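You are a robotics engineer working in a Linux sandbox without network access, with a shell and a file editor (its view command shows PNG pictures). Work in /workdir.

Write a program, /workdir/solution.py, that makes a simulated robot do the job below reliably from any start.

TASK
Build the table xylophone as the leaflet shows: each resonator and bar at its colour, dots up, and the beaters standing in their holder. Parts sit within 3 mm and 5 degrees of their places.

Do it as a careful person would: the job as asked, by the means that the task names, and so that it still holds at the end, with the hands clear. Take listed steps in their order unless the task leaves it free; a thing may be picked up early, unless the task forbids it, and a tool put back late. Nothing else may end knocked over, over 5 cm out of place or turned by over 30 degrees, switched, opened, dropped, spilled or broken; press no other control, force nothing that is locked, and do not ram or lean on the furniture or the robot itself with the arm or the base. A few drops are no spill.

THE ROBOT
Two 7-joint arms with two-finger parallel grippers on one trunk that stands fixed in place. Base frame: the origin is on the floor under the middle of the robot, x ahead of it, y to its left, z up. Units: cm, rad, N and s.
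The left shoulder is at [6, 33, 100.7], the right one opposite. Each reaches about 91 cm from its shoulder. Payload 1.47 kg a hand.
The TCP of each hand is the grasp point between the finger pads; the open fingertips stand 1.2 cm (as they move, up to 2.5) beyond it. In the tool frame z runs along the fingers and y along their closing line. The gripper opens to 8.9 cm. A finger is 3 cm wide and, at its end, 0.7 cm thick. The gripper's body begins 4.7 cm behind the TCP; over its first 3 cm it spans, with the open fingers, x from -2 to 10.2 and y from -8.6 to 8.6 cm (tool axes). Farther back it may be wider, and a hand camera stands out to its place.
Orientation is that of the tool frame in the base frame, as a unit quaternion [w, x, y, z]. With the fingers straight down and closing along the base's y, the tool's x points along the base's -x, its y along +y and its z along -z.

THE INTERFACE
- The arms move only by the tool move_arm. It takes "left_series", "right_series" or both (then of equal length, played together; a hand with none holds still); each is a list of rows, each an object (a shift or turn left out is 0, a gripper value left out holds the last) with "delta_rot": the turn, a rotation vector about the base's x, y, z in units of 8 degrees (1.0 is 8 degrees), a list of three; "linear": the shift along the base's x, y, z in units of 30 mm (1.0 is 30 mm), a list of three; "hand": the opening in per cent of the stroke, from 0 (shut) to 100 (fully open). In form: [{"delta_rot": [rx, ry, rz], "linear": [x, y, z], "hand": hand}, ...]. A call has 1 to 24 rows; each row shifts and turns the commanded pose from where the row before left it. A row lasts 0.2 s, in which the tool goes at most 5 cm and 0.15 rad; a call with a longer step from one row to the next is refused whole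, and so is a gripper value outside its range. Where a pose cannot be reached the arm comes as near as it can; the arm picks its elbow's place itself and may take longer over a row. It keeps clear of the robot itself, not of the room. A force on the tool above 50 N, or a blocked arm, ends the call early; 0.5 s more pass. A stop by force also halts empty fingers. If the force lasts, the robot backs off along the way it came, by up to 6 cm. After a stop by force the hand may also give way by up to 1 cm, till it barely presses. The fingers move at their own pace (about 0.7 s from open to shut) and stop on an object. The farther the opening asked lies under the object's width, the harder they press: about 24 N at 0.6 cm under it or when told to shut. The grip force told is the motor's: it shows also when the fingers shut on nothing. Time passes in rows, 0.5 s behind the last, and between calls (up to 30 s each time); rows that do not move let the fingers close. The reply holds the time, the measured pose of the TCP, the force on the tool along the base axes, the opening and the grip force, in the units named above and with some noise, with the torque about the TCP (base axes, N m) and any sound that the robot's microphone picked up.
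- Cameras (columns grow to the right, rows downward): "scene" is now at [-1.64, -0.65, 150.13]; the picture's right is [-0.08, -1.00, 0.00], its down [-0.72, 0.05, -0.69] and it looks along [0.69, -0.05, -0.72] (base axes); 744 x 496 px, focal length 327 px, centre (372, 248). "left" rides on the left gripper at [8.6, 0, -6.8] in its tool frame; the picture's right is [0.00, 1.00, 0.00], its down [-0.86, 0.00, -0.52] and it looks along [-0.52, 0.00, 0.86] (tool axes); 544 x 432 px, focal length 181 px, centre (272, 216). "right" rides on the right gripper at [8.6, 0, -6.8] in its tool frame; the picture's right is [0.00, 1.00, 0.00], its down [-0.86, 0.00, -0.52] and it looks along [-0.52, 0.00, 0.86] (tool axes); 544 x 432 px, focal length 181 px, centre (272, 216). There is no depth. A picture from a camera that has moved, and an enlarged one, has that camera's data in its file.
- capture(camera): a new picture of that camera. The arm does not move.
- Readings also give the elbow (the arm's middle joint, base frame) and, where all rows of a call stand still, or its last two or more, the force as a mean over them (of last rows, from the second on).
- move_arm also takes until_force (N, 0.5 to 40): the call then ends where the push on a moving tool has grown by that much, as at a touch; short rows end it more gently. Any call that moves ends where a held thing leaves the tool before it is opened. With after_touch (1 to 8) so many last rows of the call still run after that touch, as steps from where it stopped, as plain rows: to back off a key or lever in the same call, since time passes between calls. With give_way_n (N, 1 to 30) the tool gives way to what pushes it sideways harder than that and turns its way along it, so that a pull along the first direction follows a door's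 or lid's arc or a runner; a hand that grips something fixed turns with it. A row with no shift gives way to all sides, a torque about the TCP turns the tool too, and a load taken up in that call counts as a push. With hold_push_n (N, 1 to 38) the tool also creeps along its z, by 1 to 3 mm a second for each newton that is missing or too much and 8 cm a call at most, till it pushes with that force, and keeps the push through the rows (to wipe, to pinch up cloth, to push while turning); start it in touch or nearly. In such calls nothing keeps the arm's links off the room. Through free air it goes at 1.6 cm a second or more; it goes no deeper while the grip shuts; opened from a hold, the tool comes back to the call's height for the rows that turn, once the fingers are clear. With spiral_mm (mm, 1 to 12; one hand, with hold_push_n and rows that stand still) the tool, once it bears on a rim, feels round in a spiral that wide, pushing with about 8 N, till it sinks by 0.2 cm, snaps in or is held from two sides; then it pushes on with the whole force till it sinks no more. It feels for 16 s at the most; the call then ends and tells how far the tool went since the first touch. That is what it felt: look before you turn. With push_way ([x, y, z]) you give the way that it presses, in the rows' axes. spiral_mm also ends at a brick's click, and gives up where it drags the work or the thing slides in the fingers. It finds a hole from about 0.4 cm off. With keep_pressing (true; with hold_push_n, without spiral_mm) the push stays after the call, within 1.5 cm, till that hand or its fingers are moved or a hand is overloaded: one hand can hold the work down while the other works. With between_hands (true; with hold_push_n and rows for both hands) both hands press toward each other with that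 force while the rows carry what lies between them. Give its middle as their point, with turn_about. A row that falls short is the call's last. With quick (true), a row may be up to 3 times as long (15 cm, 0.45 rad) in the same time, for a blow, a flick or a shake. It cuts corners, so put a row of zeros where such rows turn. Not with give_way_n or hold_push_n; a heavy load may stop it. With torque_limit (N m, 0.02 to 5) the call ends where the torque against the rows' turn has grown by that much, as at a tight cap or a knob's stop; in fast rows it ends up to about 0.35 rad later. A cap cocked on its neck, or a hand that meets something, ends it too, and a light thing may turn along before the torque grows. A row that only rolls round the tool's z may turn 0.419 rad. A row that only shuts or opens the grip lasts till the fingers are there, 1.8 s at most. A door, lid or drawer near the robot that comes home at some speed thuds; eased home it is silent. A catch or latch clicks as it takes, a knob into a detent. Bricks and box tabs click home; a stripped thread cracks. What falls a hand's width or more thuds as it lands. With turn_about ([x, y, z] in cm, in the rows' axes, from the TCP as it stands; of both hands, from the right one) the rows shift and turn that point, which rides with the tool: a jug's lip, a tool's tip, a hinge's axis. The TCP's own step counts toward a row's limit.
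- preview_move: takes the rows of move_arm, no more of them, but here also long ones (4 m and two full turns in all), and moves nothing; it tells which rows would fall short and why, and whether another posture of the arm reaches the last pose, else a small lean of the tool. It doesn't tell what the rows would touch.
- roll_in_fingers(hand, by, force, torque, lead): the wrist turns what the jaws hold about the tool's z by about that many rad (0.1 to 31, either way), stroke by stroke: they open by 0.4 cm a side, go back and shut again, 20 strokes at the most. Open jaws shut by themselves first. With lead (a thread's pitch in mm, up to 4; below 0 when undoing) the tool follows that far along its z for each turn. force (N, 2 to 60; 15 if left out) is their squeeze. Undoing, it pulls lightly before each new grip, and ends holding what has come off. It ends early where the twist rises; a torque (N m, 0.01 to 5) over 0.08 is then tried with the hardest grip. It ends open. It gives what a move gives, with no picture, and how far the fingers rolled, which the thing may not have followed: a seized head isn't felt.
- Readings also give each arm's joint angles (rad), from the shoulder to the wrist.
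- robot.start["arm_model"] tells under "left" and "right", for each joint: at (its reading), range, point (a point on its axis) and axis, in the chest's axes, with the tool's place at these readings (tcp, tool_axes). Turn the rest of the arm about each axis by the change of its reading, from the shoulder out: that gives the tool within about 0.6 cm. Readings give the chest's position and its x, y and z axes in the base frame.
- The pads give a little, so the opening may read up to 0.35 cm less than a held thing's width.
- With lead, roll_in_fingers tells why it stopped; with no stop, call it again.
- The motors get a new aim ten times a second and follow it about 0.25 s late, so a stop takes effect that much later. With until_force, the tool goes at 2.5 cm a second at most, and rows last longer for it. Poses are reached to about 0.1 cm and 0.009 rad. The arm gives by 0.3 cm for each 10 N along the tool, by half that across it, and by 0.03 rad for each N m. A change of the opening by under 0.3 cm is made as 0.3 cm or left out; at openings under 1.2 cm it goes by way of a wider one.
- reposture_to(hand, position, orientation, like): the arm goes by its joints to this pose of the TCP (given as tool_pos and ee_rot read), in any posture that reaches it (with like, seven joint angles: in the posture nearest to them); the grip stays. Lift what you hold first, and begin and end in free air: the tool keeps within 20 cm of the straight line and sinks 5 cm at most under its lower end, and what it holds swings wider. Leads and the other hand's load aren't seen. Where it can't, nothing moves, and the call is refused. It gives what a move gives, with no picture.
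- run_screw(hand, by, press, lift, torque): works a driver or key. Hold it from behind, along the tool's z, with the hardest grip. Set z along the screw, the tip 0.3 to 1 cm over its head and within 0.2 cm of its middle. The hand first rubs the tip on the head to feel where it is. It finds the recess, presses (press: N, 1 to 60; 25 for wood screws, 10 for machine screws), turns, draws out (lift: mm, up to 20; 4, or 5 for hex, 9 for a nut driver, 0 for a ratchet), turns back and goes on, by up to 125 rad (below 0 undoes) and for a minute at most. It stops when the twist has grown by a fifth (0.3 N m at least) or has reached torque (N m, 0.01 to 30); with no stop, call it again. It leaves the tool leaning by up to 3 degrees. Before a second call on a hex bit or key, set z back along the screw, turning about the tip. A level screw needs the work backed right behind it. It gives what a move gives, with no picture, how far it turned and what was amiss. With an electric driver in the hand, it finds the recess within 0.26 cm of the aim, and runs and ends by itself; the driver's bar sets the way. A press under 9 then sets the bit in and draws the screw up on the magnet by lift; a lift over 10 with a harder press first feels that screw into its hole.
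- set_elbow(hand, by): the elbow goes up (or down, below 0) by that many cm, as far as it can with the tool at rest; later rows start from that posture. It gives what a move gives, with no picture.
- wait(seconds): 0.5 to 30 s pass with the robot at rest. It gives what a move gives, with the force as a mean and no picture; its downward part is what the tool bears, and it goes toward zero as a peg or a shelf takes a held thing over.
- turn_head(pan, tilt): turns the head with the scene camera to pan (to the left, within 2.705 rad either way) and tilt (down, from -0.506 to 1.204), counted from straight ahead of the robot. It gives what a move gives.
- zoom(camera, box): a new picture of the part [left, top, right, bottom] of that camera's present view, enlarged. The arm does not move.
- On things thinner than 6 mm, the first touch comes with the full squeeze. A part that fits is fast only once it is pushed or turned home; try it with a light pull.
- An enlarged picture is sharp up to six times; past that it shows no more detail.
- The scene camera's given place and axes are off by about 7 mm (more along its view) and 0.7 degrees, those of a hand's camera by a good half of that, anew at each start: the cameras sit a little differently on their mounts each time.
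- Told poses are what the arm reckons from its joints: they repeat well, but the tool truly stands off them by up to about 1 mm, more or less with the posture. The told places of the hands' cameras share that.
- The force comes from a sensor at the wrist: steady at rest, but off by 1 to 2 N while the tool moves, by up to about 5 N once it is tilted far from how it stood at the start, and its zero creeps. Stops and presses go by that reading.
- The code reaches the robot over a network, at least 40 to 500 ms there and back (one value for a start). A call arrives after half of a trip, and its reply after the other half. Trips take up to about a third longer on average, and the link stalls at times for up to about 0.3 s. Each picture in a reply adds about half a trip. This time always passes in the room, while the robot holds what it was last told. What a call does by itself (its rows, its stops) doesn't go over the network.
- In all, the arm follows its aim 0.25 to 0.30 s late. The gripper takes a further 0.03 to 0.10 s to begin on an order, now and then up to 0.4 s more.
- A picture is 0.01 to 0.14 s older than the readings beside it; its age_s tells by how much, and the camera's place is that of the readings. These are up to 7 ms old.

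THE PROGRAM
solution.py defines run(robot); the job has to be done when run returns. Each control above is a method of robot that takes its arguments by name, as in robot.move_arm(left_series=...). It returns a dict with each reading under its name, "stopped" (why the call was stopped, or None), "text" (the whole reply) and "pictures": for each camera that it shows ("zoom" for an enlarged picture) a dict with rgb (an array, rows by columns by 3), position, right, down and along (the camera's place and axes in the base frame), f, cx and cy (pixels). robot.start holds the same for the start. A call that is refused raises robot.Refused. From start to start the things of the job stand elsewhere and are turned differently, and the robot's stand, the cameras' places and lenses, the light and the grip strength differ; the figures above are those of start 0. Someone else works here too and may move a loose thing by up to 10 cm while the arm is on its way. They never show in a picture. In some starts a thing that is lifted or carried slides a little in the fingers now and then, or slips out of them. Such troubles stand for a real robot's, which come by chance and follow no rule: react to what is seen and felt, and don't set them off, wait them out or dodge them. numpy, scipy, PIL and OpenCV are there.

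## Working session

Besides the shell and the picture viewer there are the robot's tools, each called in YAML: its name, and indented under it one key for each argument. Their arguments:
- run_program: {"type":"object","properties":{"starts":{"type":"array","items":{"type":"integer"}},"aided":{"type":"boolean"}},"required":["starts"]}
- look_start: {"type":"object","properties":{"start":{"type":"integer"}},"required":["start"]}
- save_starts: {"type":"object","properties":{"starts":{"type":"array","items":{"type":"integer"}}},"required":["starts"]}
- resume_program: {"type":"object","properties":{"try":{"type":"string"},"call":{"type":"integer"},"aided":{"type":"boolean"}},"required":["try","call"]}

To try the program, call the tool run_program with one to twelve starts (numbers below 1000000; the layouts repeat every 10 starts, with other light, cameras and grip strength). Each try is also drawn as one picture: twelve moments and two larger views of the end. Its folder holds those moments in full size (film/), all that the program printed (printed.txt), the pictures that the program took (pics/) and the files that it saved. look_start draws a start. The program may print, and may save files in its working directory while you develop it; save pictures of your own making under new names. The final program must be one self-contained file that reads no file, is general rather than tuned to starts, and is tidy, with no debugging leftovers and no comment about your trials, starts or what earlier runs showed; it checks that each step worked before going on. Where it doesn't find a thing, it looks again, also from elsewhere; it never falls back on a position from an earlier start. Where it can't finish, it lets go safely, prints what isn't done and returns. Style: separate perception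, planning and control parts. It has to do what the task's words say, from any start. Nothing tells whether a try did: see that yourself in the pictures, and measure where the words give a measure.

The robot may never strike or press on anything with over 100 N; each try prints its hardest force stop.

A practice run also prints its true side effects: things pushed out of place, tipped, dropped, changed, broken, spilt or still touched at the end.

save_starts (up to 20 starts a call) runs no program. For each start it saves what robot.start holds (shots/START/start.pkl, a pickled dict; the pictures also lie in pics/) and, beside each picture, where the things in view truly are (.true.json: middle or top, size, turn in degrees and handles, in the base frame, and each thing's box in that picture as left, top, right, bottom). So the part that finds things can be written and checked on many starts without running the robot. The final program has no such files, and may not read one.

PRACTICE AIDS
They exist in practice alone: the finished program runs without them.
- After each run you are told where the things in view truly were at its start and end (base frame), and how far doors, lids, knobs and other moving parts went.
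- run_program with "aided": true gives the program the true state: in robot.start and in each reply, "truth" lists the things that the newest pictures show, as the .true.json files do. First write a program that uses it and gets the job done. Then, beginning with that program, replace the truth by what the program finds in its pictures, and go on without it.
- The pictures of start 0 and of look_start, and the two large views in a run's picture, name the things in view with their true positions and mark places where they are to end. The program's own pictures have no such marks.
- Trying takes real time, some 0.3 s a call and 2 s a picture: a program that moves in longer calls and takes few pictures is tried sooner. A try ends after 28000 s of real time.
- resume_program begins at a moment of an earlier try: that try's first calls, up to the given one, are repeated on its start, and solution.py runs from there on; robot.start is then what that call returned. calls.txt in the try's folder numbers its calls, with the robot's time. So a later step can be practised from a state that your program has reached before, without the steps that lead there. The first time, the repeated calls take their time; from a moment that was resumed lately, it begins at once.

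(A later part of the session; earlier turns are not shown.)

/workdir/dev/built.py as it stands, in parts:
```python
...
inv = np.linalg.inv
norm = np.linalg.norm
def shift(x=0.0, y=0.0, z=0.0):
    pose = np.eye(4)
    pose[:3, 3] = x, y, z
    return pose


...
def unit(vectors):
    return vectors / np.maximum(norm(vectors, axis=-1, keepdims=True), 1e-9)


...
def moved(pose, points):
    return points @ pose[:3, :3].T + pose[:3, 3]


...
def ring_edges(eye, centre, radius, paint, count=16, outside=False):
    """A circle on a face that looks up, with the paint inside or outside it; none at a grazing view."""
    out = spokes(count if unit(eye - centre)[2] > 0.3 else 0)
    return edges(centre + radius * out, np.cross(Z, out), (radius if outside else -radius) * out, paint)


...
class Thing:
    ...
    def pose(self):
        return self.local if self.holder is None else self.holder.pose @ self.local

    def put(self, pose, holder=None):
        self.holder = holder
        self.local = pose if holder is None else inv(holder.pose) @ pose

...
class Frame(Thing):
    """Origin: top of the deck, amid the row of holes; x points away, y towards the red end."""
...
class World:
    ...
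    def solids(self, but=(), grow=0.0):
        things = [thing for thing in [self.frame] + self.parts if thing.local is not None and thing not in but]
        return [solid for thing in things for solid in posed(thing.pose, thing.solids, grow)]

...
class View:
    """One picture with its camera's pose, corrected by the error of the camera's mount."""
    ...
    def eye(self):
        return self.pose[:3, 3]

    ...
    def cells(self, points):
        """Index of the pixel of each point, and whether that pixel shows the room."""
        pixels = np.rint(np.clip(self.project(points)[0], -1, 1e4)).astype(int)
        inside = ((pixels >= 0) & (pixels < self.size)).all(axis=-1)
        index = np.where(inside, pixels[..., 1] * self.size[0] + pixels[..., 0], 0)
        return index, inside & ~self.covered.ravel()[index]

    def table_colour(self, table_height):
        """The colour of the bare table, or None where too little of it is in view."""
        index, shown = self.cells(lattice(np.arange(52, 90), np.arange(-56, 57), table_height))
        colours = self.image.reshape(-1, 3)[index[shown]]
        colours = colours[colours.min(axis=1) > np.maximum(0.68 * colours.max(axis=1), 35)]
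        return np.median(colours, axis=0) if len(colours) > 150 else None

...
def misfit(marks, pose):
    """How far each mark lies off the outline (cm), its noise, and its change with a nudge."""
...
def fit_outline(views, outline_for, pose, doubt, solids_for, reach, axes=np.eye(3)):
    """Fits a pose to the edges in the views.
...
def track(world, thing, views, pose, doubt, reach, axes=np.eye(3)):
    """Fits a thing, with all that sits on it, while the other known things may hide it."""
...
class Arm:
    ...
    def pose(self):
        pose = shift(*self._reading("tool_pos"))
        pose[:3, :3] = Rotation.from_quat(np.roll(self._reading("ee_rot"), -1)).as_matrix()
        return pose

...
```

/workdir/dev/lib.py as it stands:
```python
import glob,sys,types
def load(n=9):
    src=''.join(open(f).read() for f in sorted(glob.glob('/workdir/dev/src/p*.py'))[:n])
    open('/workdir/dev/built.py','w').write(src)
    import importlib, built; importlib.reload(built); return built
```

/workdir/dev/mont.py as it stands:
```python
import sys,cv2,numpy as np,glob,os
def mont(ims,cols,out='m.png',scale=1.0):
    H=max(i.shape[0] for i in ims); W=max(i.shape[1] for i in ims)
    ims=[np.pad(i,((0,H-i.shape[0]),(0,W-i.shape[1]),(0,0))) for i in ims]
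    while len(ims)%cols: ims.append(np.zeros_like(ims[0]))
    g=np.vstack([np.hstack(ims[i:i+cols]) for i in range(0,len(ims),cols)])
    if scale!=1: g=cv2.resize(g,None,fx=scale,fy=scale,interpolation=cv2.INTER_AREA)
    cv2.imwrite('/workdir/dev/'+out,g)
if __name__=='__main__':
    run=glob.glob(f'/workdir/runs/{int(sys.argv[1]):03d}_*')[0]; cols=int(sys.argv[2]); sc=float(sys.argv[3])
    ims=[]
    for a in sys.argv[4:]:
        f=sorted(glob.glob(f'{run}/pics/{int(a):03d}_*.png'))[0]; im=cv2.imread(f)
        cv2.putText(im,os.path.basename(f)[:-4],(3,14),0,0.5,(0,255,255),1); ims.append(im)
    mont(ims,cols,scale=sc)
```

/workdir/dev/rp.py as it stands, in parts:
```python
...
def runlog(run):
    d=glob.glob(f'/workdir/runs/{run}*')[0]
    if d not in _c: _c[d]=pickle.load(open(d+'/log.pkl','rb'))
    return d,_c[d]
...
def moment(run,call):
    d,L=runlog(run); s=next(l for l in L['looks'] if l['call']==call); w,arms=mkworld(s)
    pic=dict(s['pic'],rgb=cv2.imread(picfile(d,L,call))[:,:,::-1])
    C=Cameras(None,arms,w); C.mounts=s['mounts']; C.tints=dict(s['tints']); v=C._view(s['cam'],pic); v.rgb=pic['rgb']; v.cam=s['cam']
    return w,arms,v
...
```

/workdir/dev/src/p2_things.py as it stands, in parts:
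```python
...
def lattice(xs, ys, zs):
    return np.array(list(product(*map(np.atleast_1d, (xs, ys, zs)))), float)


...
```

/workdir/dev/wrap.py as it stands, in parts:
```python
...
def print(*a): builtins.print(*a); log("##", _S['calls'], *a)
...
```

```bash
cd /workdir/dev; tail -8 ../runs/014_start0/out.txt | cut -c1-150; cat > t16.py <<'E'
from rp import *
import built
HH=Frame.HOLDER_HOLE.copy(); S={1:[],-1:[]}
for run in ('011','012','013'):
    d,L=runlog(run)
    for l in L['looks']:
        if l['cam']=='scene' or l['things'][0][0] is None or l['area'] is None: continue
        w,a,v=moment(run,l['call']); hole=moved(w.frame.pose,HH*(0,1,1))
        if norm(v.eye-hole)>26 or v.eye[2]<92: continue
        Frame.HOLDER_HOLE=np.array([0,0,50.]); f=track(w,w.frame,[v],w.frame.pose,(0.5,0.5,0.15,0.25,0.25,1.5),0.5); Frame.HOLDER_HOLE=HH
        if f.count<200: continue
        w.frame.put(f.pose)
        for side in (1,-1):
            ring=lambda e:ring_edges(e,np.zeros(3),0.5,'dark',40)
            g=fit_outline([v],ring,f.pose@shift(*HH*(side,1,1)),(.5,.5,.01,.01,.01,.01),lambda p,v:w.solids((),-0.04)+v.blockers,0.4)
            if g.count>=34: S[side].append((g.marks[0],f.pose)); c=(inv(f.pose)@g.pose)[:3,3]; print(run,l['call'],side,c,unit(moved(inv(f.pose),v.eye)-c),g.count)
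for side in (1,-1):
    def res(p): return np.concatenate([misfit(m._replace(points=m.points*p[3]/0.5),F@shift(*p[:3]))[0] for m,F in S[side]])
    r=least_squares(res,np.r_[HH*(side,1,1),0.5],loss='soft_l1',f_scale=0.03); print(side,len(S[side]),r.x,np.std(r.fun))
E
python3 t16.py | tail -32
```

```text
 461 t783 move r n7 [ 83.01 -19.48  93.87] az21.5 p45.3 r0.2 w0.78 F[0.1, -1.6, 0.0]   
 462 look right
       follow_held beater 2 [ 0.  0.  0. -0.  0. -0.] s0.00 n0
       SLID None
## 462 beater 2: the beater 2 isn't in the fingers as it was
## 462 Stopped: the beater 2 isn't in the fingers as it was
## 462 Not in place: beater 1, beater 2
cpu 1 calls 462
011 201 1 [  3.59 -21.15  -3.  ] [-0.08  0.38  0.92] 40
011 201 -1 [ -3.62 -21.15  -3.  ] [0.26 0.37 0.89] 40
011 203 1 [  3.59 -21.15  -3.  ] [-0.08  0.37  0.93] 40
011 203 -1 [ -3.62 -21.15  -3.  ] [0.25 0.36 0.9 ] 40
011 207 1 [  3.59 -21.15  -3.  ] [-0.08  0.37  0.92] 40
011 207 -1 [ -3.63 -21.15  -3.  ] [0.25 0.36 0.9 ] 40
011 209 1 [  3.6  -21.16  -3.  ] [-0.08  0.36  0.93] 40
011 209 -1 [ -3.62 -21.16  -3.  ] [0.24 0.35 0.91] 40
011 212 1 [  3.59 -21.16  -3.  ] [-0.1   0.37  0.92] 40
011 212 -1 [ -3.63 -21.15  -3.  ] [0.24 0.36 0.9 ] 40
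011 214 1 [  3.6  -21.15  -3.  ] [-0.09  0.35  0.93] 40
011 214 -1 [ -3.62 -21.15  -3.  ] [0.23 0.35 0.91] 40
011 221 1 [  3.6  -21.15  -3.  ] [-0.09  0.37  0.92] 40
011 221 -1 [ -3.63 -21.15  -3.  ] [0.25 0.36 0.9 ] 40
011 223 1 [  3.58 -21.17  -3.  ] [-0.09  0.35  0.93] 40
011 223 -1 [ -3.63 -21.15  -3.  ] [0.24 0.34 0.91] 40
011 231 1 [  3.6  -21.16  -3.  ] [-0.1   0.37  0.92] 40
011 231 -1 [ -3.63 -21.16  -3.  ] [0.24 0.36 0.9 ] 40
012 202 1 [  3.6  -21.14  -3.  ] [-0.23  0.32  0.92] 40
013 323 1 [  3.67 -21.09  -3.  ] [-0.64 -0.29  0.71] 40
013 323 -1 [ -3.54 -21.12  -3.  ] [-0.4  -0.35  0.85] 40
013 394 1 [  3.65 -21.06  -3.  ] [-0.26  0.4   0.88] 40
013 394 -1 [ -3.44 -21.08  -3.  ] [0.01 0.41 0.91] 40
013 396 1 [  3.63 -21.07  -3.  ] [-0.27  0.41  0.87] 40
013 396 -1 [ -3.45 -21.05  -3.  ] [0.01 0.43 0.9 ] 40
013 401 1 [  3.63 -21.12  -3.  ] [-0.29  0.46  0.84] 40
013 418 1 [  3.65 -21.15  -3.  ] [-0.25  0.27  0.93] 40
013 420 1 [  3.68 -21.19  -3.  ] [-0.26  0.27  0.93] 40
013 425 1 [  3.64 -21.19  -3.  ] [-0.28  0.3   0.91] 40
013 432 1 [  3.41 -21.14  -3.  ] [-0.79  0.19  0.58] 40
1 19 [  3.6  -21.14  -2.99   0.48] 0.04516695456283068
-1 13 [ -3.59 -21.12  -2.91   0.49] 0.05703487604462838
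```

```bash
cd /workdir/dev; cat > t14.py <<'E'
from rp import *
for run,c in (('014',462),('013',462),('013',443)):
    w,a,v=moment(run,c); t=w.beaters[1]
    idx,ok=v.cells(moved(t.pose,lattice(0,0,np.arange(-18.5,-9,1.5)))); hsv=cv2.cvtColor(v.image.reshape(-1,3)[idx][None],cv2.COLOR_RGB2HSV)[0]; print(c,*[np.round(x,2) for x in hsv.T],v.table_colour(74))
E
python3 t14.py
```

```text
462 [56.86 59.42 61.37 62.84 62.43 63.62 55.04] [0.31 0.29 0.28 0.29 0.28 0.31 0.47] [1.29 1.35 1.42 1.37 1.35 1.09 0.18] None
462 [49.85 50.06 52.37 52.39 55.5  53.43 41.14] [0.37 0.35 0.32 0.31 0.31 0.34 0.64] [1.28 1.37 1.41 1.39 1.35 1.05 0.17] None
443 [40.53 41.26 41.5  40.9  41.32 40.51 41.76] [0.41 0.41 0.4  0.4  0.4  0.4  0.4 ] [1.46 1.5  1.5  1.5  1.54 1.52 1.53] None
```

```bash
cd /workdir/dev; cat > t14.py <<'E'
from rp import *
for run in ('013','014'):
  d,L=runlog(run)
  for l in L['looks'][-12:]:
    if l['cam']!='right': continue
    w,a,v=moment(run,l['call']); raw=View(dict(l['pic'],rgb=v.rgb),np.eye(4),v.blockers); tc=raw.table_colour(74)
    print(run,l['call'],tc,None if tc is None else tc/tc[1],v.rgb[400:425,240:300].mean((0,1)),v.rgb.mean((0,1)))
E
python3 t14.py;  python3 rp.py 014 3 0.8 - 451 453 462
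```

```text
013 409 [123.17 133.61 128.3 ] [0.92 1.   0.96] [191.75 200.43 189.87] [125.22 129.64 115.85]
013 411 [130.01 140.62 135.18] [0.92 1.   0.96] [199.88 208.33 197.28] [125.94 129.67 115.59]
013 418 [124.75 135.07 129.58] [0.92 1.   0.96] [178.74 187.04 175.2 ] [123.84 125.79 112.82]
013 420 [127.69 138.12 132.49] [0.92 1.   0.96] [183.38 192.01 179.71] [126.47 128.21 114.92]
013 425 [131.36 142.15 136.27] [0.92 1.   0.96] [191.93 200.62 188.4 ] [128.85 130.35 117.4 ]
013 428 [136.45 147.81 142.04] [0.92 1.   0.96] [191.86 200.87 188.67] [135.69 137.88 123.94]
013 432 [118.77 128.68 123.61] [0.92 1.   0.96] [206.18 214.75 207.97] [126.31 127.24 115.68]
013 434 [126.74 136.59 131.85] [0.93 1.   0.97] [220.17 229.1  221.94] [128.21 127.04 112.11]
013 443 [124.62 135.06 129.87] [0.92 1.   0.96] [167.13 176.21 162.61] [121.62 128.13 117.97]
013 451 [126.23 136.29 131.12] [0.93 1.   0.96] [175.26 184.38 169.96] [119.29 126.01 114.13]
013 453 [126.33 137.16 131.77] [0.92 1.   0.96] [170.27 179.76 165.77] [122.39 128.71 118.01]
013 462 [100.39  95.54  82.16] [1.05 1.   0.86] [121.15 128.83 119.32] [129.75 131.25 113.58]
014 451 [137.23 148.65 142.16] [0.92 1.   0.96] [187.73 196.71 183.16] [130.21 137.32 124.79]
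014 453 [144.89 157.74 151.68] [0.92 1.   0.96] [190.79 199.69 187.09] [140.6  147.74 135.95]
014 462 [119.18 108.51  91.35] [1.1  1.   0.84] [145.44 154.46 143.13] [153.47 154.85 135.5 ]
```

View /workdir/dev/m.png

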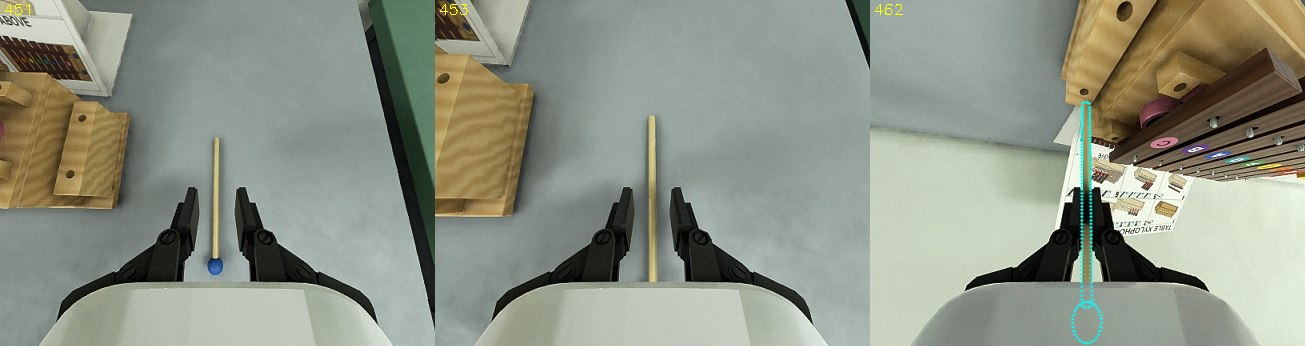

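```bash
cd /workdir/dev; wc -l src/*; cat src/p1_geometry.py src/p2_things.py
```

```text
  149 src/p1_geometry.py
  368 src/p2_things.py
  314 src/p3_perception.py
  325 src/p4_planning.py
  148 src/p5_control.py
  283 src/p6_job.py
 1587 total
"""Builds the table xylophone: resonators, pin rails, bars, then the beaters.

Units are cm, degrees (rad for joints) and N. A pose is a 4x4 matrix.
Parts of this file: geometry, models of the things, perception, planning, control, the job.
"""
from collections import namedtuple
from functools import lru_cache
from itertools import product

import cv2
import numpy as np
from scipy.optimize import least_squares
from scipy.spatial.transform import Rotation

# ======================================================================================
# Geometry
# ======================================================================================

X, Y, Z = np.eye(3)
inv = np.linalg.inv
norm = np.linalg.norm


def shift(x=0.0, y=0.0, z=0.0):
    pose = np.eye(4)
    pose[:3, 3] = x, y, z
    return pose


def turn(axis, degrees=1.0):
    """The turn about an axis through the origin; the axis' length multiplies the angle."""
    pose = np.eye(4)
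    pose[:3, :3] = cv2.Rodrigues(np.radians(degrees) * np.asarray(axis, float))[0]
    return pose


def unit(vectors):
    return vectors / np.maximum(norm(vectors, axis=-1, keepdims=True), 1e-9)


def heading(vector):
    return np.degrees(np.arctan2(vector[1], vector[0]))


def raised(pose, by):
    return shift(z=by) @ pose


def levelled(pose):
    return shift(*pose[:3, 3]) @ turn(Z, heading(pose[:3, 0]))


def moved(pose, points):
    return points @ pose[:3, :3].T + pose[:3, 3]


def nudged(pose, step):
    """The pose shifted by step[:3] and turned on the spot by the rotation vector step[3:]."""
    result = turn(step[3:]) @ pose
    result[:3, 3] = pose[:3, 3] + step[:3]
    return result


def step_between(start, end):
    """The step that nudges start into end."""
    rotation = Rotation.from_matrix(end[:3, :3] @ start[:3, :3].T)
    return np.r_[end[:3, 3] - start[:3, 3], rotation.as_rotvec(degrees=True)]


def gap_between(start, end):
    """Distance and angle between two poses."""
    step = step_between(start, end)
    return norm(step[:3]), norm(step[3:])


def poses_along(waypoints, length, angle):
    """Poses from the first waypoint to the last, at most a length and an angle apart."""
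    poses = [waypoints[0]]
    for start, end in zip(waypoints, waypoints[1:]):
        step = step_between(start, end)
        count = int(np.ceil(max(norm(step[:3]) / length, norm(step[3:]) / angle, 1e-3)))
        poses += [nudged(start, step * (i + 1) / count) for i in range(count)]
    return poses


Solid = namedtuple("Solid", "pose half round")


def box(xs, ys, zs):
    limits = np.array([xs, ys, zs], float)
    return Solid(shift(*limits.mean(axis=1)), np.ptp(limits, axis=1) / 2, False)


def cylinder(radius, zs, x=0.0, y=0.0):
    return box((x - radius, x + radius), (y - radius, y + radius), zs)._replace(round=True)


def posed(pose, solids, grow=0.0):
    return [Solid(pose @ solid.pose, solid.half + grow, solid.round) for solid in solids]


def skin(solid, spacing):
    """Points all over the surface of a solid."""
    counts = np.ceil(2 * solid.half / spacing).astype(int) + 1
    grid = np.array(list(product(*[np.linspace(-1, 1, count) for count in counts])))
    grid = grid[np.abs(grid).max(axis=1) == 1]
    if solid.round:
        grid[:, :2] = unit(grid[:, :2]) * np.abs(grid[:, :2]).max(axis=1, keepdims=True)
    return moved(solid.pose, grid * solid.half)


class Solids:
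    """Boxes and cylinders that answer for many points at once."""

    def __init__(self, solids):
        poses = np.array([solid.pose for solid in solids])
        self.centres, self.axes = poses[:, :3, 3], poses[:, :3, :3]
        self.halves = np.array([solid.half for solid in solids])
        self.round = np.array([solid.round for solid in solids])

    def _beyond(self, points, which):
        local = np.abs((points[None] - self.centres[which, None]) @ self.axes[which])
        is_round = self.round[which]
        local[is_round, :, 0] = np.hypot(local[is_round, :, 0], local[is_round, :, 1])
        local[is_round, :, 1] = -1e3
        beyond = local - self.halves[which, None]
        return norm(np.maximum(beyond, 0), axis=2) + np.minimum(beyond.max(axis=2), 0)

    def distance(self, points, limit):
        """Distance of each point from the nearest solid, at most limit; negative inside."""
        middle = (points.min(axis=0) + points.max(axis=0)) / 2
        radius = norm(points - middle, axis=1).max()
        near = np.flatnonzero(self._beyond(middle[None], slice(None))[:, 0] < radius + limit)
        return self._beyond(points, near).min(axis=0, initial=limit)

    def hide(self, eye, points):
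        """Which points a solid hides from the eye."""
        origin = (eye - self.centres[:, None]) @ self.axes
        ray = (points - eye) @ self.axes + 1e-9
        half = self.halves[:, None]
        middle, width = -origin / ray, np.abs(half / ray)
        square = (ray[..., :2] ** 2).sum(axis=2)
        nearest = -(origin[..., :2] * ray[..., :2]).sum(axis=2) / square
        chord = nearest ** 2 - ((origin[..., :2] ** 2).sum(axis=2) - half[..., 0] ** 2) / square
        middle[self.round, :, :2] = nearest[self.round, :, None]
        width[self.round, :, :2] = (np.sign(chord) * np.sqrt(np.abs(chord)))[self.round, :, None]
        enter, leave = (middle - width).max(axis=2), (middle + width).min(axis=2)
        return ((enter < leave) & (enter < 1) & (leave > 0)).any(axis=0)


# ======================================================================================
# Models of the things
# ======================================================================================

COLOURS = ("red", "orange", "yellow", "green", "teal", "blue", "purple", "pink")

# Hue and its tolerance, then the ranges of saturation and of brightness (the table's is 1).
PAINTS = {
    "red": (3, 9, 0.62, 1.0, 0.2, 9.0),
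    "orange": (26, 8, 0.68, 1.0, 0.3, 9.0),
    "yellow": (51, 9, 0.66, 1.0, 0.3, 9.0),
    "green": (122, 22, 0.35, 1.0, 0.2, 9.0),
    "teal": (180, 16, 0.4, 1.0, 0.2, 9.0),
    "blue": (219, 14, 0.42, 1.0, 0.2, 9.0),
    "purple": (267, 18, 0.35, 1.0, 0.14, 9.0),
    "pink": (343, 20, 0.2, 0.54, 0.28, 9.0),
    "wood": (41, 8, 0.28, 0.62, 0.55, 9.0),
    "rosewood": (22, 11, 0.3, 0.65, 0.2, 1.1),
    "felt": (0, 9, 0.45, 0.8, 0.25, 1.3),
    "grey": (0, 180, 0.0, 0.18, 0.35, 9.0),
    "dark": (0, 180, 0.0, 1.0, 0.0, 0.35),
}
PAINT_NAMES = list(PAINTS)

# A point of an outline; inward leads from it to the middle of the painted patch.
EDGE = np.dtype([("point", float, 3), ("along", float, 3), ("inward", float, 3), ("paint", int)])
# Points that show a paint (or, unless present, anything else) where their normals face the eye.
Patch = namedtuple("Patch", "points normals paint present")


def edges(points, along, inward, paint):
    result = np.empty(len(points), EDGE)
    result["point"], result["along"], result["inward"] = points, along, inward
    result["paint"] = PAINT_NAMES.index(paint)
    return result


def moved_edges(pose, outline):
    result = outline.copy()
    result["point"] = moved(pose, outline["point"])
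    for field in ("along", "inward"):
        result[field] = outline[field] @ pose[:3, :3].T
    return result


def spokes(count):
    angles = (np.arange(count) + 0.5) * 2 * np.pi / count
    return np.c_[np.cos(angles), np.sin(angles), np.zeros(count)]


def lattice(xs, ys, zs):
    return np.array(list(product(*map(np.atleast_1d, (xs, ys, zs)))), float)


def line_edges(start, end, inward, paint, spacing=0.5):
    count = max(int(norm(end - start) / spacing), 3)
    shares = np.linspace(0, 1, count + 2)[1:-1, None]
    return edges(start + shares * (end - start), unit(end - start), inward, paint)


def ring_edges(eye, centre, radius, paint, count=16, outside=False):
    """A circle on a face that looks up, with the paint inside or outside it; none at a grazing view."""
    out = spokes(count if unit(eye - centre)[2] > 0.3 else 0)
    return edges(centre + radius * out, np.cross(Z, out), (radius if outside else -radius) * out, paint)


def silhouette(eye, solid, paint, spacing=0.5):
    """The outline of a solid as the eye sees it."""
    eye, half, found = moved(inv(solid.pose), eye), solid.half, []
    if solid.round:
        radius, out = half[0], spokes(int(24 * half[0]))
        for side in (-1, 1):
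            rim = out[(out @ eye > radius) != (side * eye[2] > half[2])]
            points = radius * rim + side * half[2] * Z
            found.append(edges(points, np.cross(Z, rim), -points, paint))
            if norm(eye[:2]) > 1.05 * radius:
                angle = np.arctan2(eye[1], eye[0]) + side * np.arccos(radius / norm(eye[:2]))
                flank = radius * np.array([np.cos(angle), np.sin(angle), 0])
                found.append(line_edges(flank - half * Z, flank + half * Z, -flank, paint, spacing))
    else:
        for axis, first, second in product(range(3), (-1, 1), (-1, 1)):
            signs = np.roll([0, first, second], axis)
            if (signs * eye > half).sum() == 1:
                reach = half * (signs == 0)
                found.append(line_edges(signs * half - reach, signs * half + reach, -signs * half, paint, spacing))
    return moved_edges(solid.pose, np.concatenate(found or [np.empty(0, EDGE)]))


def ball_edges(eye, radius, paint):
    towards, sine = unit(eye), radius / norm(eye)
    across = unit(np.cross(towards, np.eye(3)[np.abs(towards).argmin()]))
    out = spokes(32) @ np.array([across, np.cross(towards, across), towards])
    points = radius * (sine * towards + np.sqrt(1 - sine ** 2) * out)
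    return edges(points, np.cross(towards, out), -points, paint)


class Thing:
    """A rigid thing whose pose is kept relative to its holder: None, the frame or an arm.

    Each kind gives its solids, its outline, the patches that tell it from other things, a
    key point with its paint, and its rests: how it can lie on a table at height zero.
    A part also gives its twists: the turns about its z that leave it as it was; its entry:
    how far above its seat it begins to engage; and its drop: from how high it may be let go.
    """

    seated_doubt, seated_gap = (0.3, 0.3, 0.05, 0.2, 0.2, 2.0), 0.28

    def __init__(self, name, kind=None):
        self.name, self.kind, self.holder, self.local = name, kind or name, None, None

    @property
    def pose(self):
        return self.local if self.holder is None else self.holder.pose @ self.local

    def put(self, pose, holder=None):
        self.holder = holder
        self.local = pose if holder is None else inv(holder.pose) @ pose

    def forget(self):
        self.holder = self.local = None

    def like(self, pose, model):
        """Of all the poses that look the same as pose, the one nearest to the model."""
        relative = inv(pose) @ model
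        angle = np.degrees(np.arctan2(relative[1, 0] - relative[0, 1], relative[0, 0] + relative[1, 1]))
        period = 360 / len(self.twists)
        return pose @ turn(Z, angle if period < 90 else period * round(angle / period))


class Frame(Thing):
    """Origin: top of the deck, amid the row of holes; x points away, y towards the red end."""

    HEIGHT, SPACING, DOT_X = 9.44, 4.2, 2.5
    POSTS = ((5.66, 17.39), (3.84, -17.39))
    HOLDER_HOLE, HOLDER_DEPTH = np.array([3.6, -21.1, -3.0]), 5.0

    def __init__(self):
        super().__init__("frame")
        self.deck = box((-7.38, 7.38), (-19.0, 19.0), (-0.62, 0))
        self.solids = [self.deck, box((-7.3, 7.3), (-18.6, 18.6), (-8.3, -0.62)),
                       box((-7.8, 7.8), (-23.0, 19.4), (-self.HEIGHT, -8.3)),
                       box((-6.0, 6.0), (-22.6, -19.6), (-8.3, self.HOLDER_HOLE[2]))]
        self.solids += [cylinder(0.3, (0, 1.28), side * x, y) for x, y in self.POSTS for side in (-1, 1)]
        self.patches = [Patch(lattice((-self.DOT_X, self.DOT_X), self.slot(k), 0), Z, colour, True)
                        for k, colour in enumerate(COLOURS)]
        self.patches.append(Patch(lattice((-6.8, 6.8), np.linspace(-18, 18, 7), 0), Z, "wood", True))
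        self.key = np.array([self.DOT_X, self.slot(4), 0]), COLOURS[4]
        self.rests, self.twists = [shift(z=self.HEIGHT)], (0,)
        self.leaflet_space = posed(shift(12.5) @ turn(Y, 12), [box((0, 25), (-30, 30), (0, 32))])

    @classmethod
    def slot(cls, index):
        return (3.5 - index) * cls.SPACING

    def outline(self, eye):
        found = [silhouette(eye, self.deck, "wood", 1.0)]
        for side in (-1, 1):
            found.append(ring_edges(eye, self.HOLDER_HOLE * (side, 1, 1), 0.5, "dark", 40))
            found += [ring_edges(eye, np.array([side * self.DOT_X, self.slot(k), 0]), 0.5, colour)
                      for k, colour in enumerate(COLOURS)]
        return np.concatenate(found)


class Resonator(Thing):
    """Origin: middle of the collar's top; z points up."""

    LENGTHS = (8.2, 7.3, 6.5, 6.1, 5.4, 4.8, 4.3, 4.0)
    RADIUS, TUBE, MOUTH, COLLAR = 1.74, 1.4, 1.26, 1.4
    held_doubt = (0.3, 0.1, 0.3, 0.3, 0.5, 0.3)

    def __init__(self, index):
        super().__init__(f"{COLOURS[index]} resonator")
        self.index, self.colour, self.length = index, COLOURS[index], self.LENGTHS[index]
        self.solids = [cylinder(self.RADIUS, (-self.COLLAR, -0.06)), cylinder(self.TUBE, (-self.length, -self.COLLAR))]
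        out = spokes(16)
        self.patches = [Patch(1.5 * out, Z, self.colour, True), Patch(0.8 * out, Z, self.colour, False),
                        Patch(self.RADIUS * out - 0.3 * Z, out, self.colour, True),
                        Patch(self.RADIUS * out - 1.1 * Z, out, self.colour, True),
                        Patch(2.4 * out + 0.8 * Z, None, self.colour, False),
                        Patch(self.TUBE * out - (self.length - 0.5) * Z, out, "grey", True)]
        self.key = np.array([1.6, 0, -0.3]), self.colour
        slope = np.degrees(np.arctan2(self.RADIUS - self.TUBE, self.length - self.COLLAR))
        self.rests = [shift(z=self.length), shift(z=self.RADIUS + 0.08) @ turn(Y, slope - 90)]
        self.twists, self.yaws, self.entry = range(0, 360, 10), (0,), self.length - self.COLLAR
        self.drop = min(self.entry - 0.8, 2.6)

    def mating_points(self):
        return np.array([-self.length * Z])

    def outline(self, eye):
        return np.concatenate([silhouette(eye, self.solids[0], self.colour, 0.3),
                               silhouette(eye, self.solids[1], "grey"),
                               ring_edges(eye, np.zeros(3), self.MOUTH, self.colour, 32, outside=True)])


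class Rail(Thing):
    """Origin: middle of the underside; y runs along it."""

    HALF_LENGTH, HALF_WIDTH, WOOD, FELT, TOP = 18.4, 0.8, 1.7, 1.85, 4.08
    HOLE_Y, PIN_SPACING, PIN = 17.415, 4.206, 0.2
    held_doubt = (0.3, 0.1, 0.2, 0.2, 1.0, 1.0)

    def __init__(self, number):
        super().__init__(f"pin rail {number + 1}", "pin rail")
        self.solids = [box((-self.HALF_WIDTH, self.HALF_WIDTH), (-self.HALF_LENGTH, self.HALF_LENGTH), (0, self.WOOD)),
                       box((-0.74, 0.74), (-16.6, 16.6), (self.WOOD, self.FELT))]
        self.solids += [cylinder(self.PIN, (self.FELT, self.TOP), y=(k - 3.5) * self.PIN_SPACING) for k in range(8)]
        ys = np.arange(-3, 4) * self.PIN_SPACING
        self.patches = [Patch(lattice(0, np.r_[ys, -16, 16], self.FELT), Z, "felt", True),
                        Patch(lattice((-0.55, 0.55), (-17.9, -17.1, 17.1, 17.9), self.WOOD), Z, "wood", True),
                        Patch(lattice(0, (-19.2, 19.2), self.WOOD), Z, "felt", False)]
        self.patches += [Patch(lattice(side * self.HALF_WIDTH, ys * 1.4, 0.8), side * X, "wood", True) for side in (-1, 1)]
        self.key = self.FELT * Z, "felt"
        self.rests = [np.eye(4)]
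        self.twists, self.yaws, self.entry, self.drop = (0, 180), (-15, 0, 15), 1.3, 0.15

    def mating_points(self):
        return lattice(0, (-self.HOLE_Y, self.HOLE_Y), 0)

    def outline(self, eye):
        wood = silhouette(eye, self.solids[0], "wood")
        beside_felt = (wood["point"][:, 2] > self.WOOD - 0.01) & (np.abs(wood["point"][:, 1]) < 16.7)
        found = [wood[~beside_felt], silhouette(eye, self.solids[1], "felt")]
        found += [silhouette(eye, pin, "grey", 0.4) for pin in self.solids[2:]]
        found += [ring_edges(eye, np.array([0, y, self.WOOD]), 0.37, "wood", outside=True)
                  for y in (-self.HOLE_Y, self.HOLE_Y)]
        return np.concatenate(found)


class Bar(Thing):
    """Origin: middle of the dot; x runs along it, away from the player."""

    HALF_WIDTH, THICKNESS, DOT = 1.6, 1.4, 1.17
    held_doubt = (0.3, 0.1, 0.2, 0.3, 1.5, 0.3)

    def __init__(self, index):
        super().__init__(f"{COLOURS[index]} bar")
        self.index, self.colour = index, COLOURS[index]
        half = self.half_length = 10.0 - 0.4 * index
        self.hole_x = 0.552 * half
        self.solids = [box((-half, half), (-self.HALF_WIDTH, self.HALF_WIDTH), (-self.THICKNESS, 0))]
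        xs = np.array([-half + 0.5, -0.72 * half, -2.2, 2.2, 0.72 * half, half - 0.5])
        self.patches = [Patch(0.92 * spokes(12), Z, self.colour, True),
                        Patch(lattice(xs, (-1.1, 1.1), 0), Z, "rosewood", True)]
        self.key = 0.92 * Y, self.colour
        self.rests = [shift(z=self.THICKNESS)]
        self.twists, self.yaws, self.entry, self.drop = (0,), range(-45, 46, 15), Rail.TOP - Rail.FELT, 0.45

    def mating_points(self):
        return lattice((-self.hole_x, self.hole_x), 0, -self.THICKNESS)

    def outline(self, eye):
        found = [silhouette(eye, self.solids[0], "rosewood", 0.3), ring_edges(eye, np.zeros(3), self.DOT, self.colour, 40)]
        found += [ring_edges(eye, side * self.hole_x * X, 0.33, "dark") for side in (-1, 1)]
        return np.concatenate(found)


class Beater(Thing):
    """Origin: middle of the ball; the stick runs down -z."""

    BALL, STICK, LENGTH = 1.1, 0.4, 19.05
    held_doubt = (0.1, 0.1, 0.25, 0.4, 1.0, 0.1)
    seated_doubt, seated_gap = (0.5, 0.5, 0.5, 2.0, 2.0, 1.0), 1.0

    def __init__(self, number):
        super().__init__(f"beater {number + 1}", "beater")
        self.solids = [cylinder(self.STICK, (-self.LENGTH, -self.BALL)), cylinder(0.9, (-0.9, 0.9))]
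        self.patches = [Patch(0.5 * np.r_[np.eye(3), -np.eye(3)], None, "blue", True),
                        Patch(lattice(0, 0, np.linspace(-18.3, -2.5, 16)), None, "wood", True)]
        self.key = np.zeros(3), "blue"
        slope = np.degrees(np.arcsin((self.BALL - self.STICK) / self.LENGTH))
        self.rests = [shift(z=self.BALL) @ turn(Y, slope - 90)]
        self.twists, self.yaws, self.entry, self.drop = np.arange(0, 360, 7.5), range(-80, 81, 20), Frame.HOLDER_DEPTH, 1.5

    def mating_points(self):
        return np.array([-self.LENGTH * Z])

    def outline(self, eye):
        return np.concatenate([silhouette(eye, self.solids[0], "wood", 0.3), ball_edges(eye, self.BALL, "blue")])


def finger_tip(width):
    """How far the fingertips stand beyond the TCP at an opening."""
    return np.sqrt(5.5 ** 2 - (width / 2 - 0.9) ** 2) - 3.0


def link(start, end, depth, thickness):
    """A bar of the finger linkage between two points (y, z) of the tool frame."""
    start, end = np.r_[0, start], np.r_[0, end]
    pose = shift(*(start + end) / 2) @ turn(X, np.degrees(np.arctan2(*(end - start)[:0:-1])))
    return Solid(pose, np.array([depth, norm(end - start) + thickness, thickness]) / 2, False)


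@lru_cache(maxsize=None)
def gripper(width):
    """The solids of the fingers and of the rest of the hand at an opening, in the tool frame."""
    tip, half = finger_tip(width), width / 2
    elbow = (half + 4.2 - 0.9 * (width / 8.9) ** 4, tip - 7.5)
    finger = [box((-1.5, 1.5), (half, half + 0.7), (tip - 5.0, tip)),
              box((-1.0, 1.0), (half + 0.7, half + 1.2), (tip - 4.0, tip - 0.9))]
    linkage = [link((half + 0.9, tip - 4.6), elbow, 2.8, 1.3), link(elbow, (4.5, -10.5), 2.0, 1.2),
               link((half + 0.9, tip - 4.8), (1.6, -7.5), 2.8, 1.2)]
    body = [box((-3.0, 3.0), (-5.1, 5.1), (-8.0, -4.7)), box((-3.75, 3.75), (-5.1, 5.1), (-15.0, -8.0)),
            box((-5.6, -3.2), (-2.0, 2.0), (-12.0, -8.4)), cylinder(4.5, (-26.0, -15.0)),
            box((3.7, 10.8), (-1.4, 1.4), (-12.0, -7.0))]
    mirror = turn(Z, 180)
    return finger + posed(mirror, finger), linkage + posed(mirror, linkage) + body


def finger_outline(width):
    """The edges of the finger pads that the hand's own camera sees, in the tool frame."""
    tip, inner, outer = finger_tip(width) - 0.11, width / 2 + 0.03, width / 2 + 0.79
    lines = [((-1.48, inner, tip - 3.0), (-1.48, inner, tip - 0.2), (1, 1, 0)),
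             ((-1.3, inner, tip), (1.3, inner, tip), (0, 1, -1)),
             ((1.48, inner + 0.1, tip), (1.48, outer - 0.15, tip), (-1, 0, -1)),
             ((1.48, outer, tip - 0.1), (1.48, outer, tip - 0.8), (-1, -1, 0))]
    return np.concatenate([line_edges(*np.array(line) * (1, side, 1), "dark", 0.15)
                           for line in lines for side in (-1, 1)])


class World:
    """All that is known about the table: its height and where each thing is."""

    def __init__(self):
        self.table_height, self.frame = None, Frame()
        self.resonators, self.bars = [Resonator(k) for k in range(8)], [Bar(k) for k in range(8)]
        self.rails, self.beaters = [Rail(0), Rail(1)], [Beater(0), Beater(1)]
        self.parts = self.resonators + self.rails + self.bars + self.beaters
        self.seated = {}

    def loose(self):
        return [part for part in self.parts if part.local is not None and part.holder is None]

    def lost(self):
        return [part for part in self.parts if part.local is None]

    def solids(self, but=(), grow=0.0):
        things = [thing for thing in [self.frame] + self.parts if thing.local is not None and thing not in but]
        return [solid for thing in things for solid in posed(thing.pose, thing.solids, grow)]

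    def obstacles(self, but=()):
        table = box((45, 115), (-150, 150), (self.table_height - 4, self.table_height))
        return Solids(self.solids(but) + posed(self.frame.pose, self.frame.leaflet_space) + [table])

    def side_for(self, part):
        """The seat that a rail or beater takes: 1 for the far one, which comes first, else -1."""
        if part in self.seated:
            return self.seated[part]
        return -1 if any(type(other) is type(part) and side > 0 for other, side in self.seated.items()) else 1

    def seat(self, part):
        """The pose in which a part belongs on the frame."""
        frame, side = self.frame, self.side_for(part)
        if isinstance(part, Resonator):
            local = shift(0, frame.slot(part.index), part.COLLAR)
        elif isinstance(part, Rail):
            (x_red, y_red), (x_pink, y_pink) = frame.POSTS
            local = shift(side * (x_red + x_pink) / 2) @ turn(Z, -side * np.degrees(np.arctan2(x_red - x_pink, y_red - y_pink)))
        elif isinstance(part, Bar):
            pin = np.array([0, (3.5 - part.index) * Rail.PIN_SPACING, Rail.FELT])
            pins = [moved(rail.local, pin * (1, np.sign(rail.local[1, 1]), 1)) for rail in self.rails]
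            near, far = sorted(pins, key=lambda point: point[0])
            local = shift(*(near + far)[:2] / 2, Rail.FELT + part.THICKNESS) @ turn(Z, heading(far - near))
        else:
            local = shift(*frame.HOLDER_HOLE * (side, 1, 1) + (part.LENGTH - frame.HOLDER_DEPTH) * Z)
        return frame.pose @ local
```

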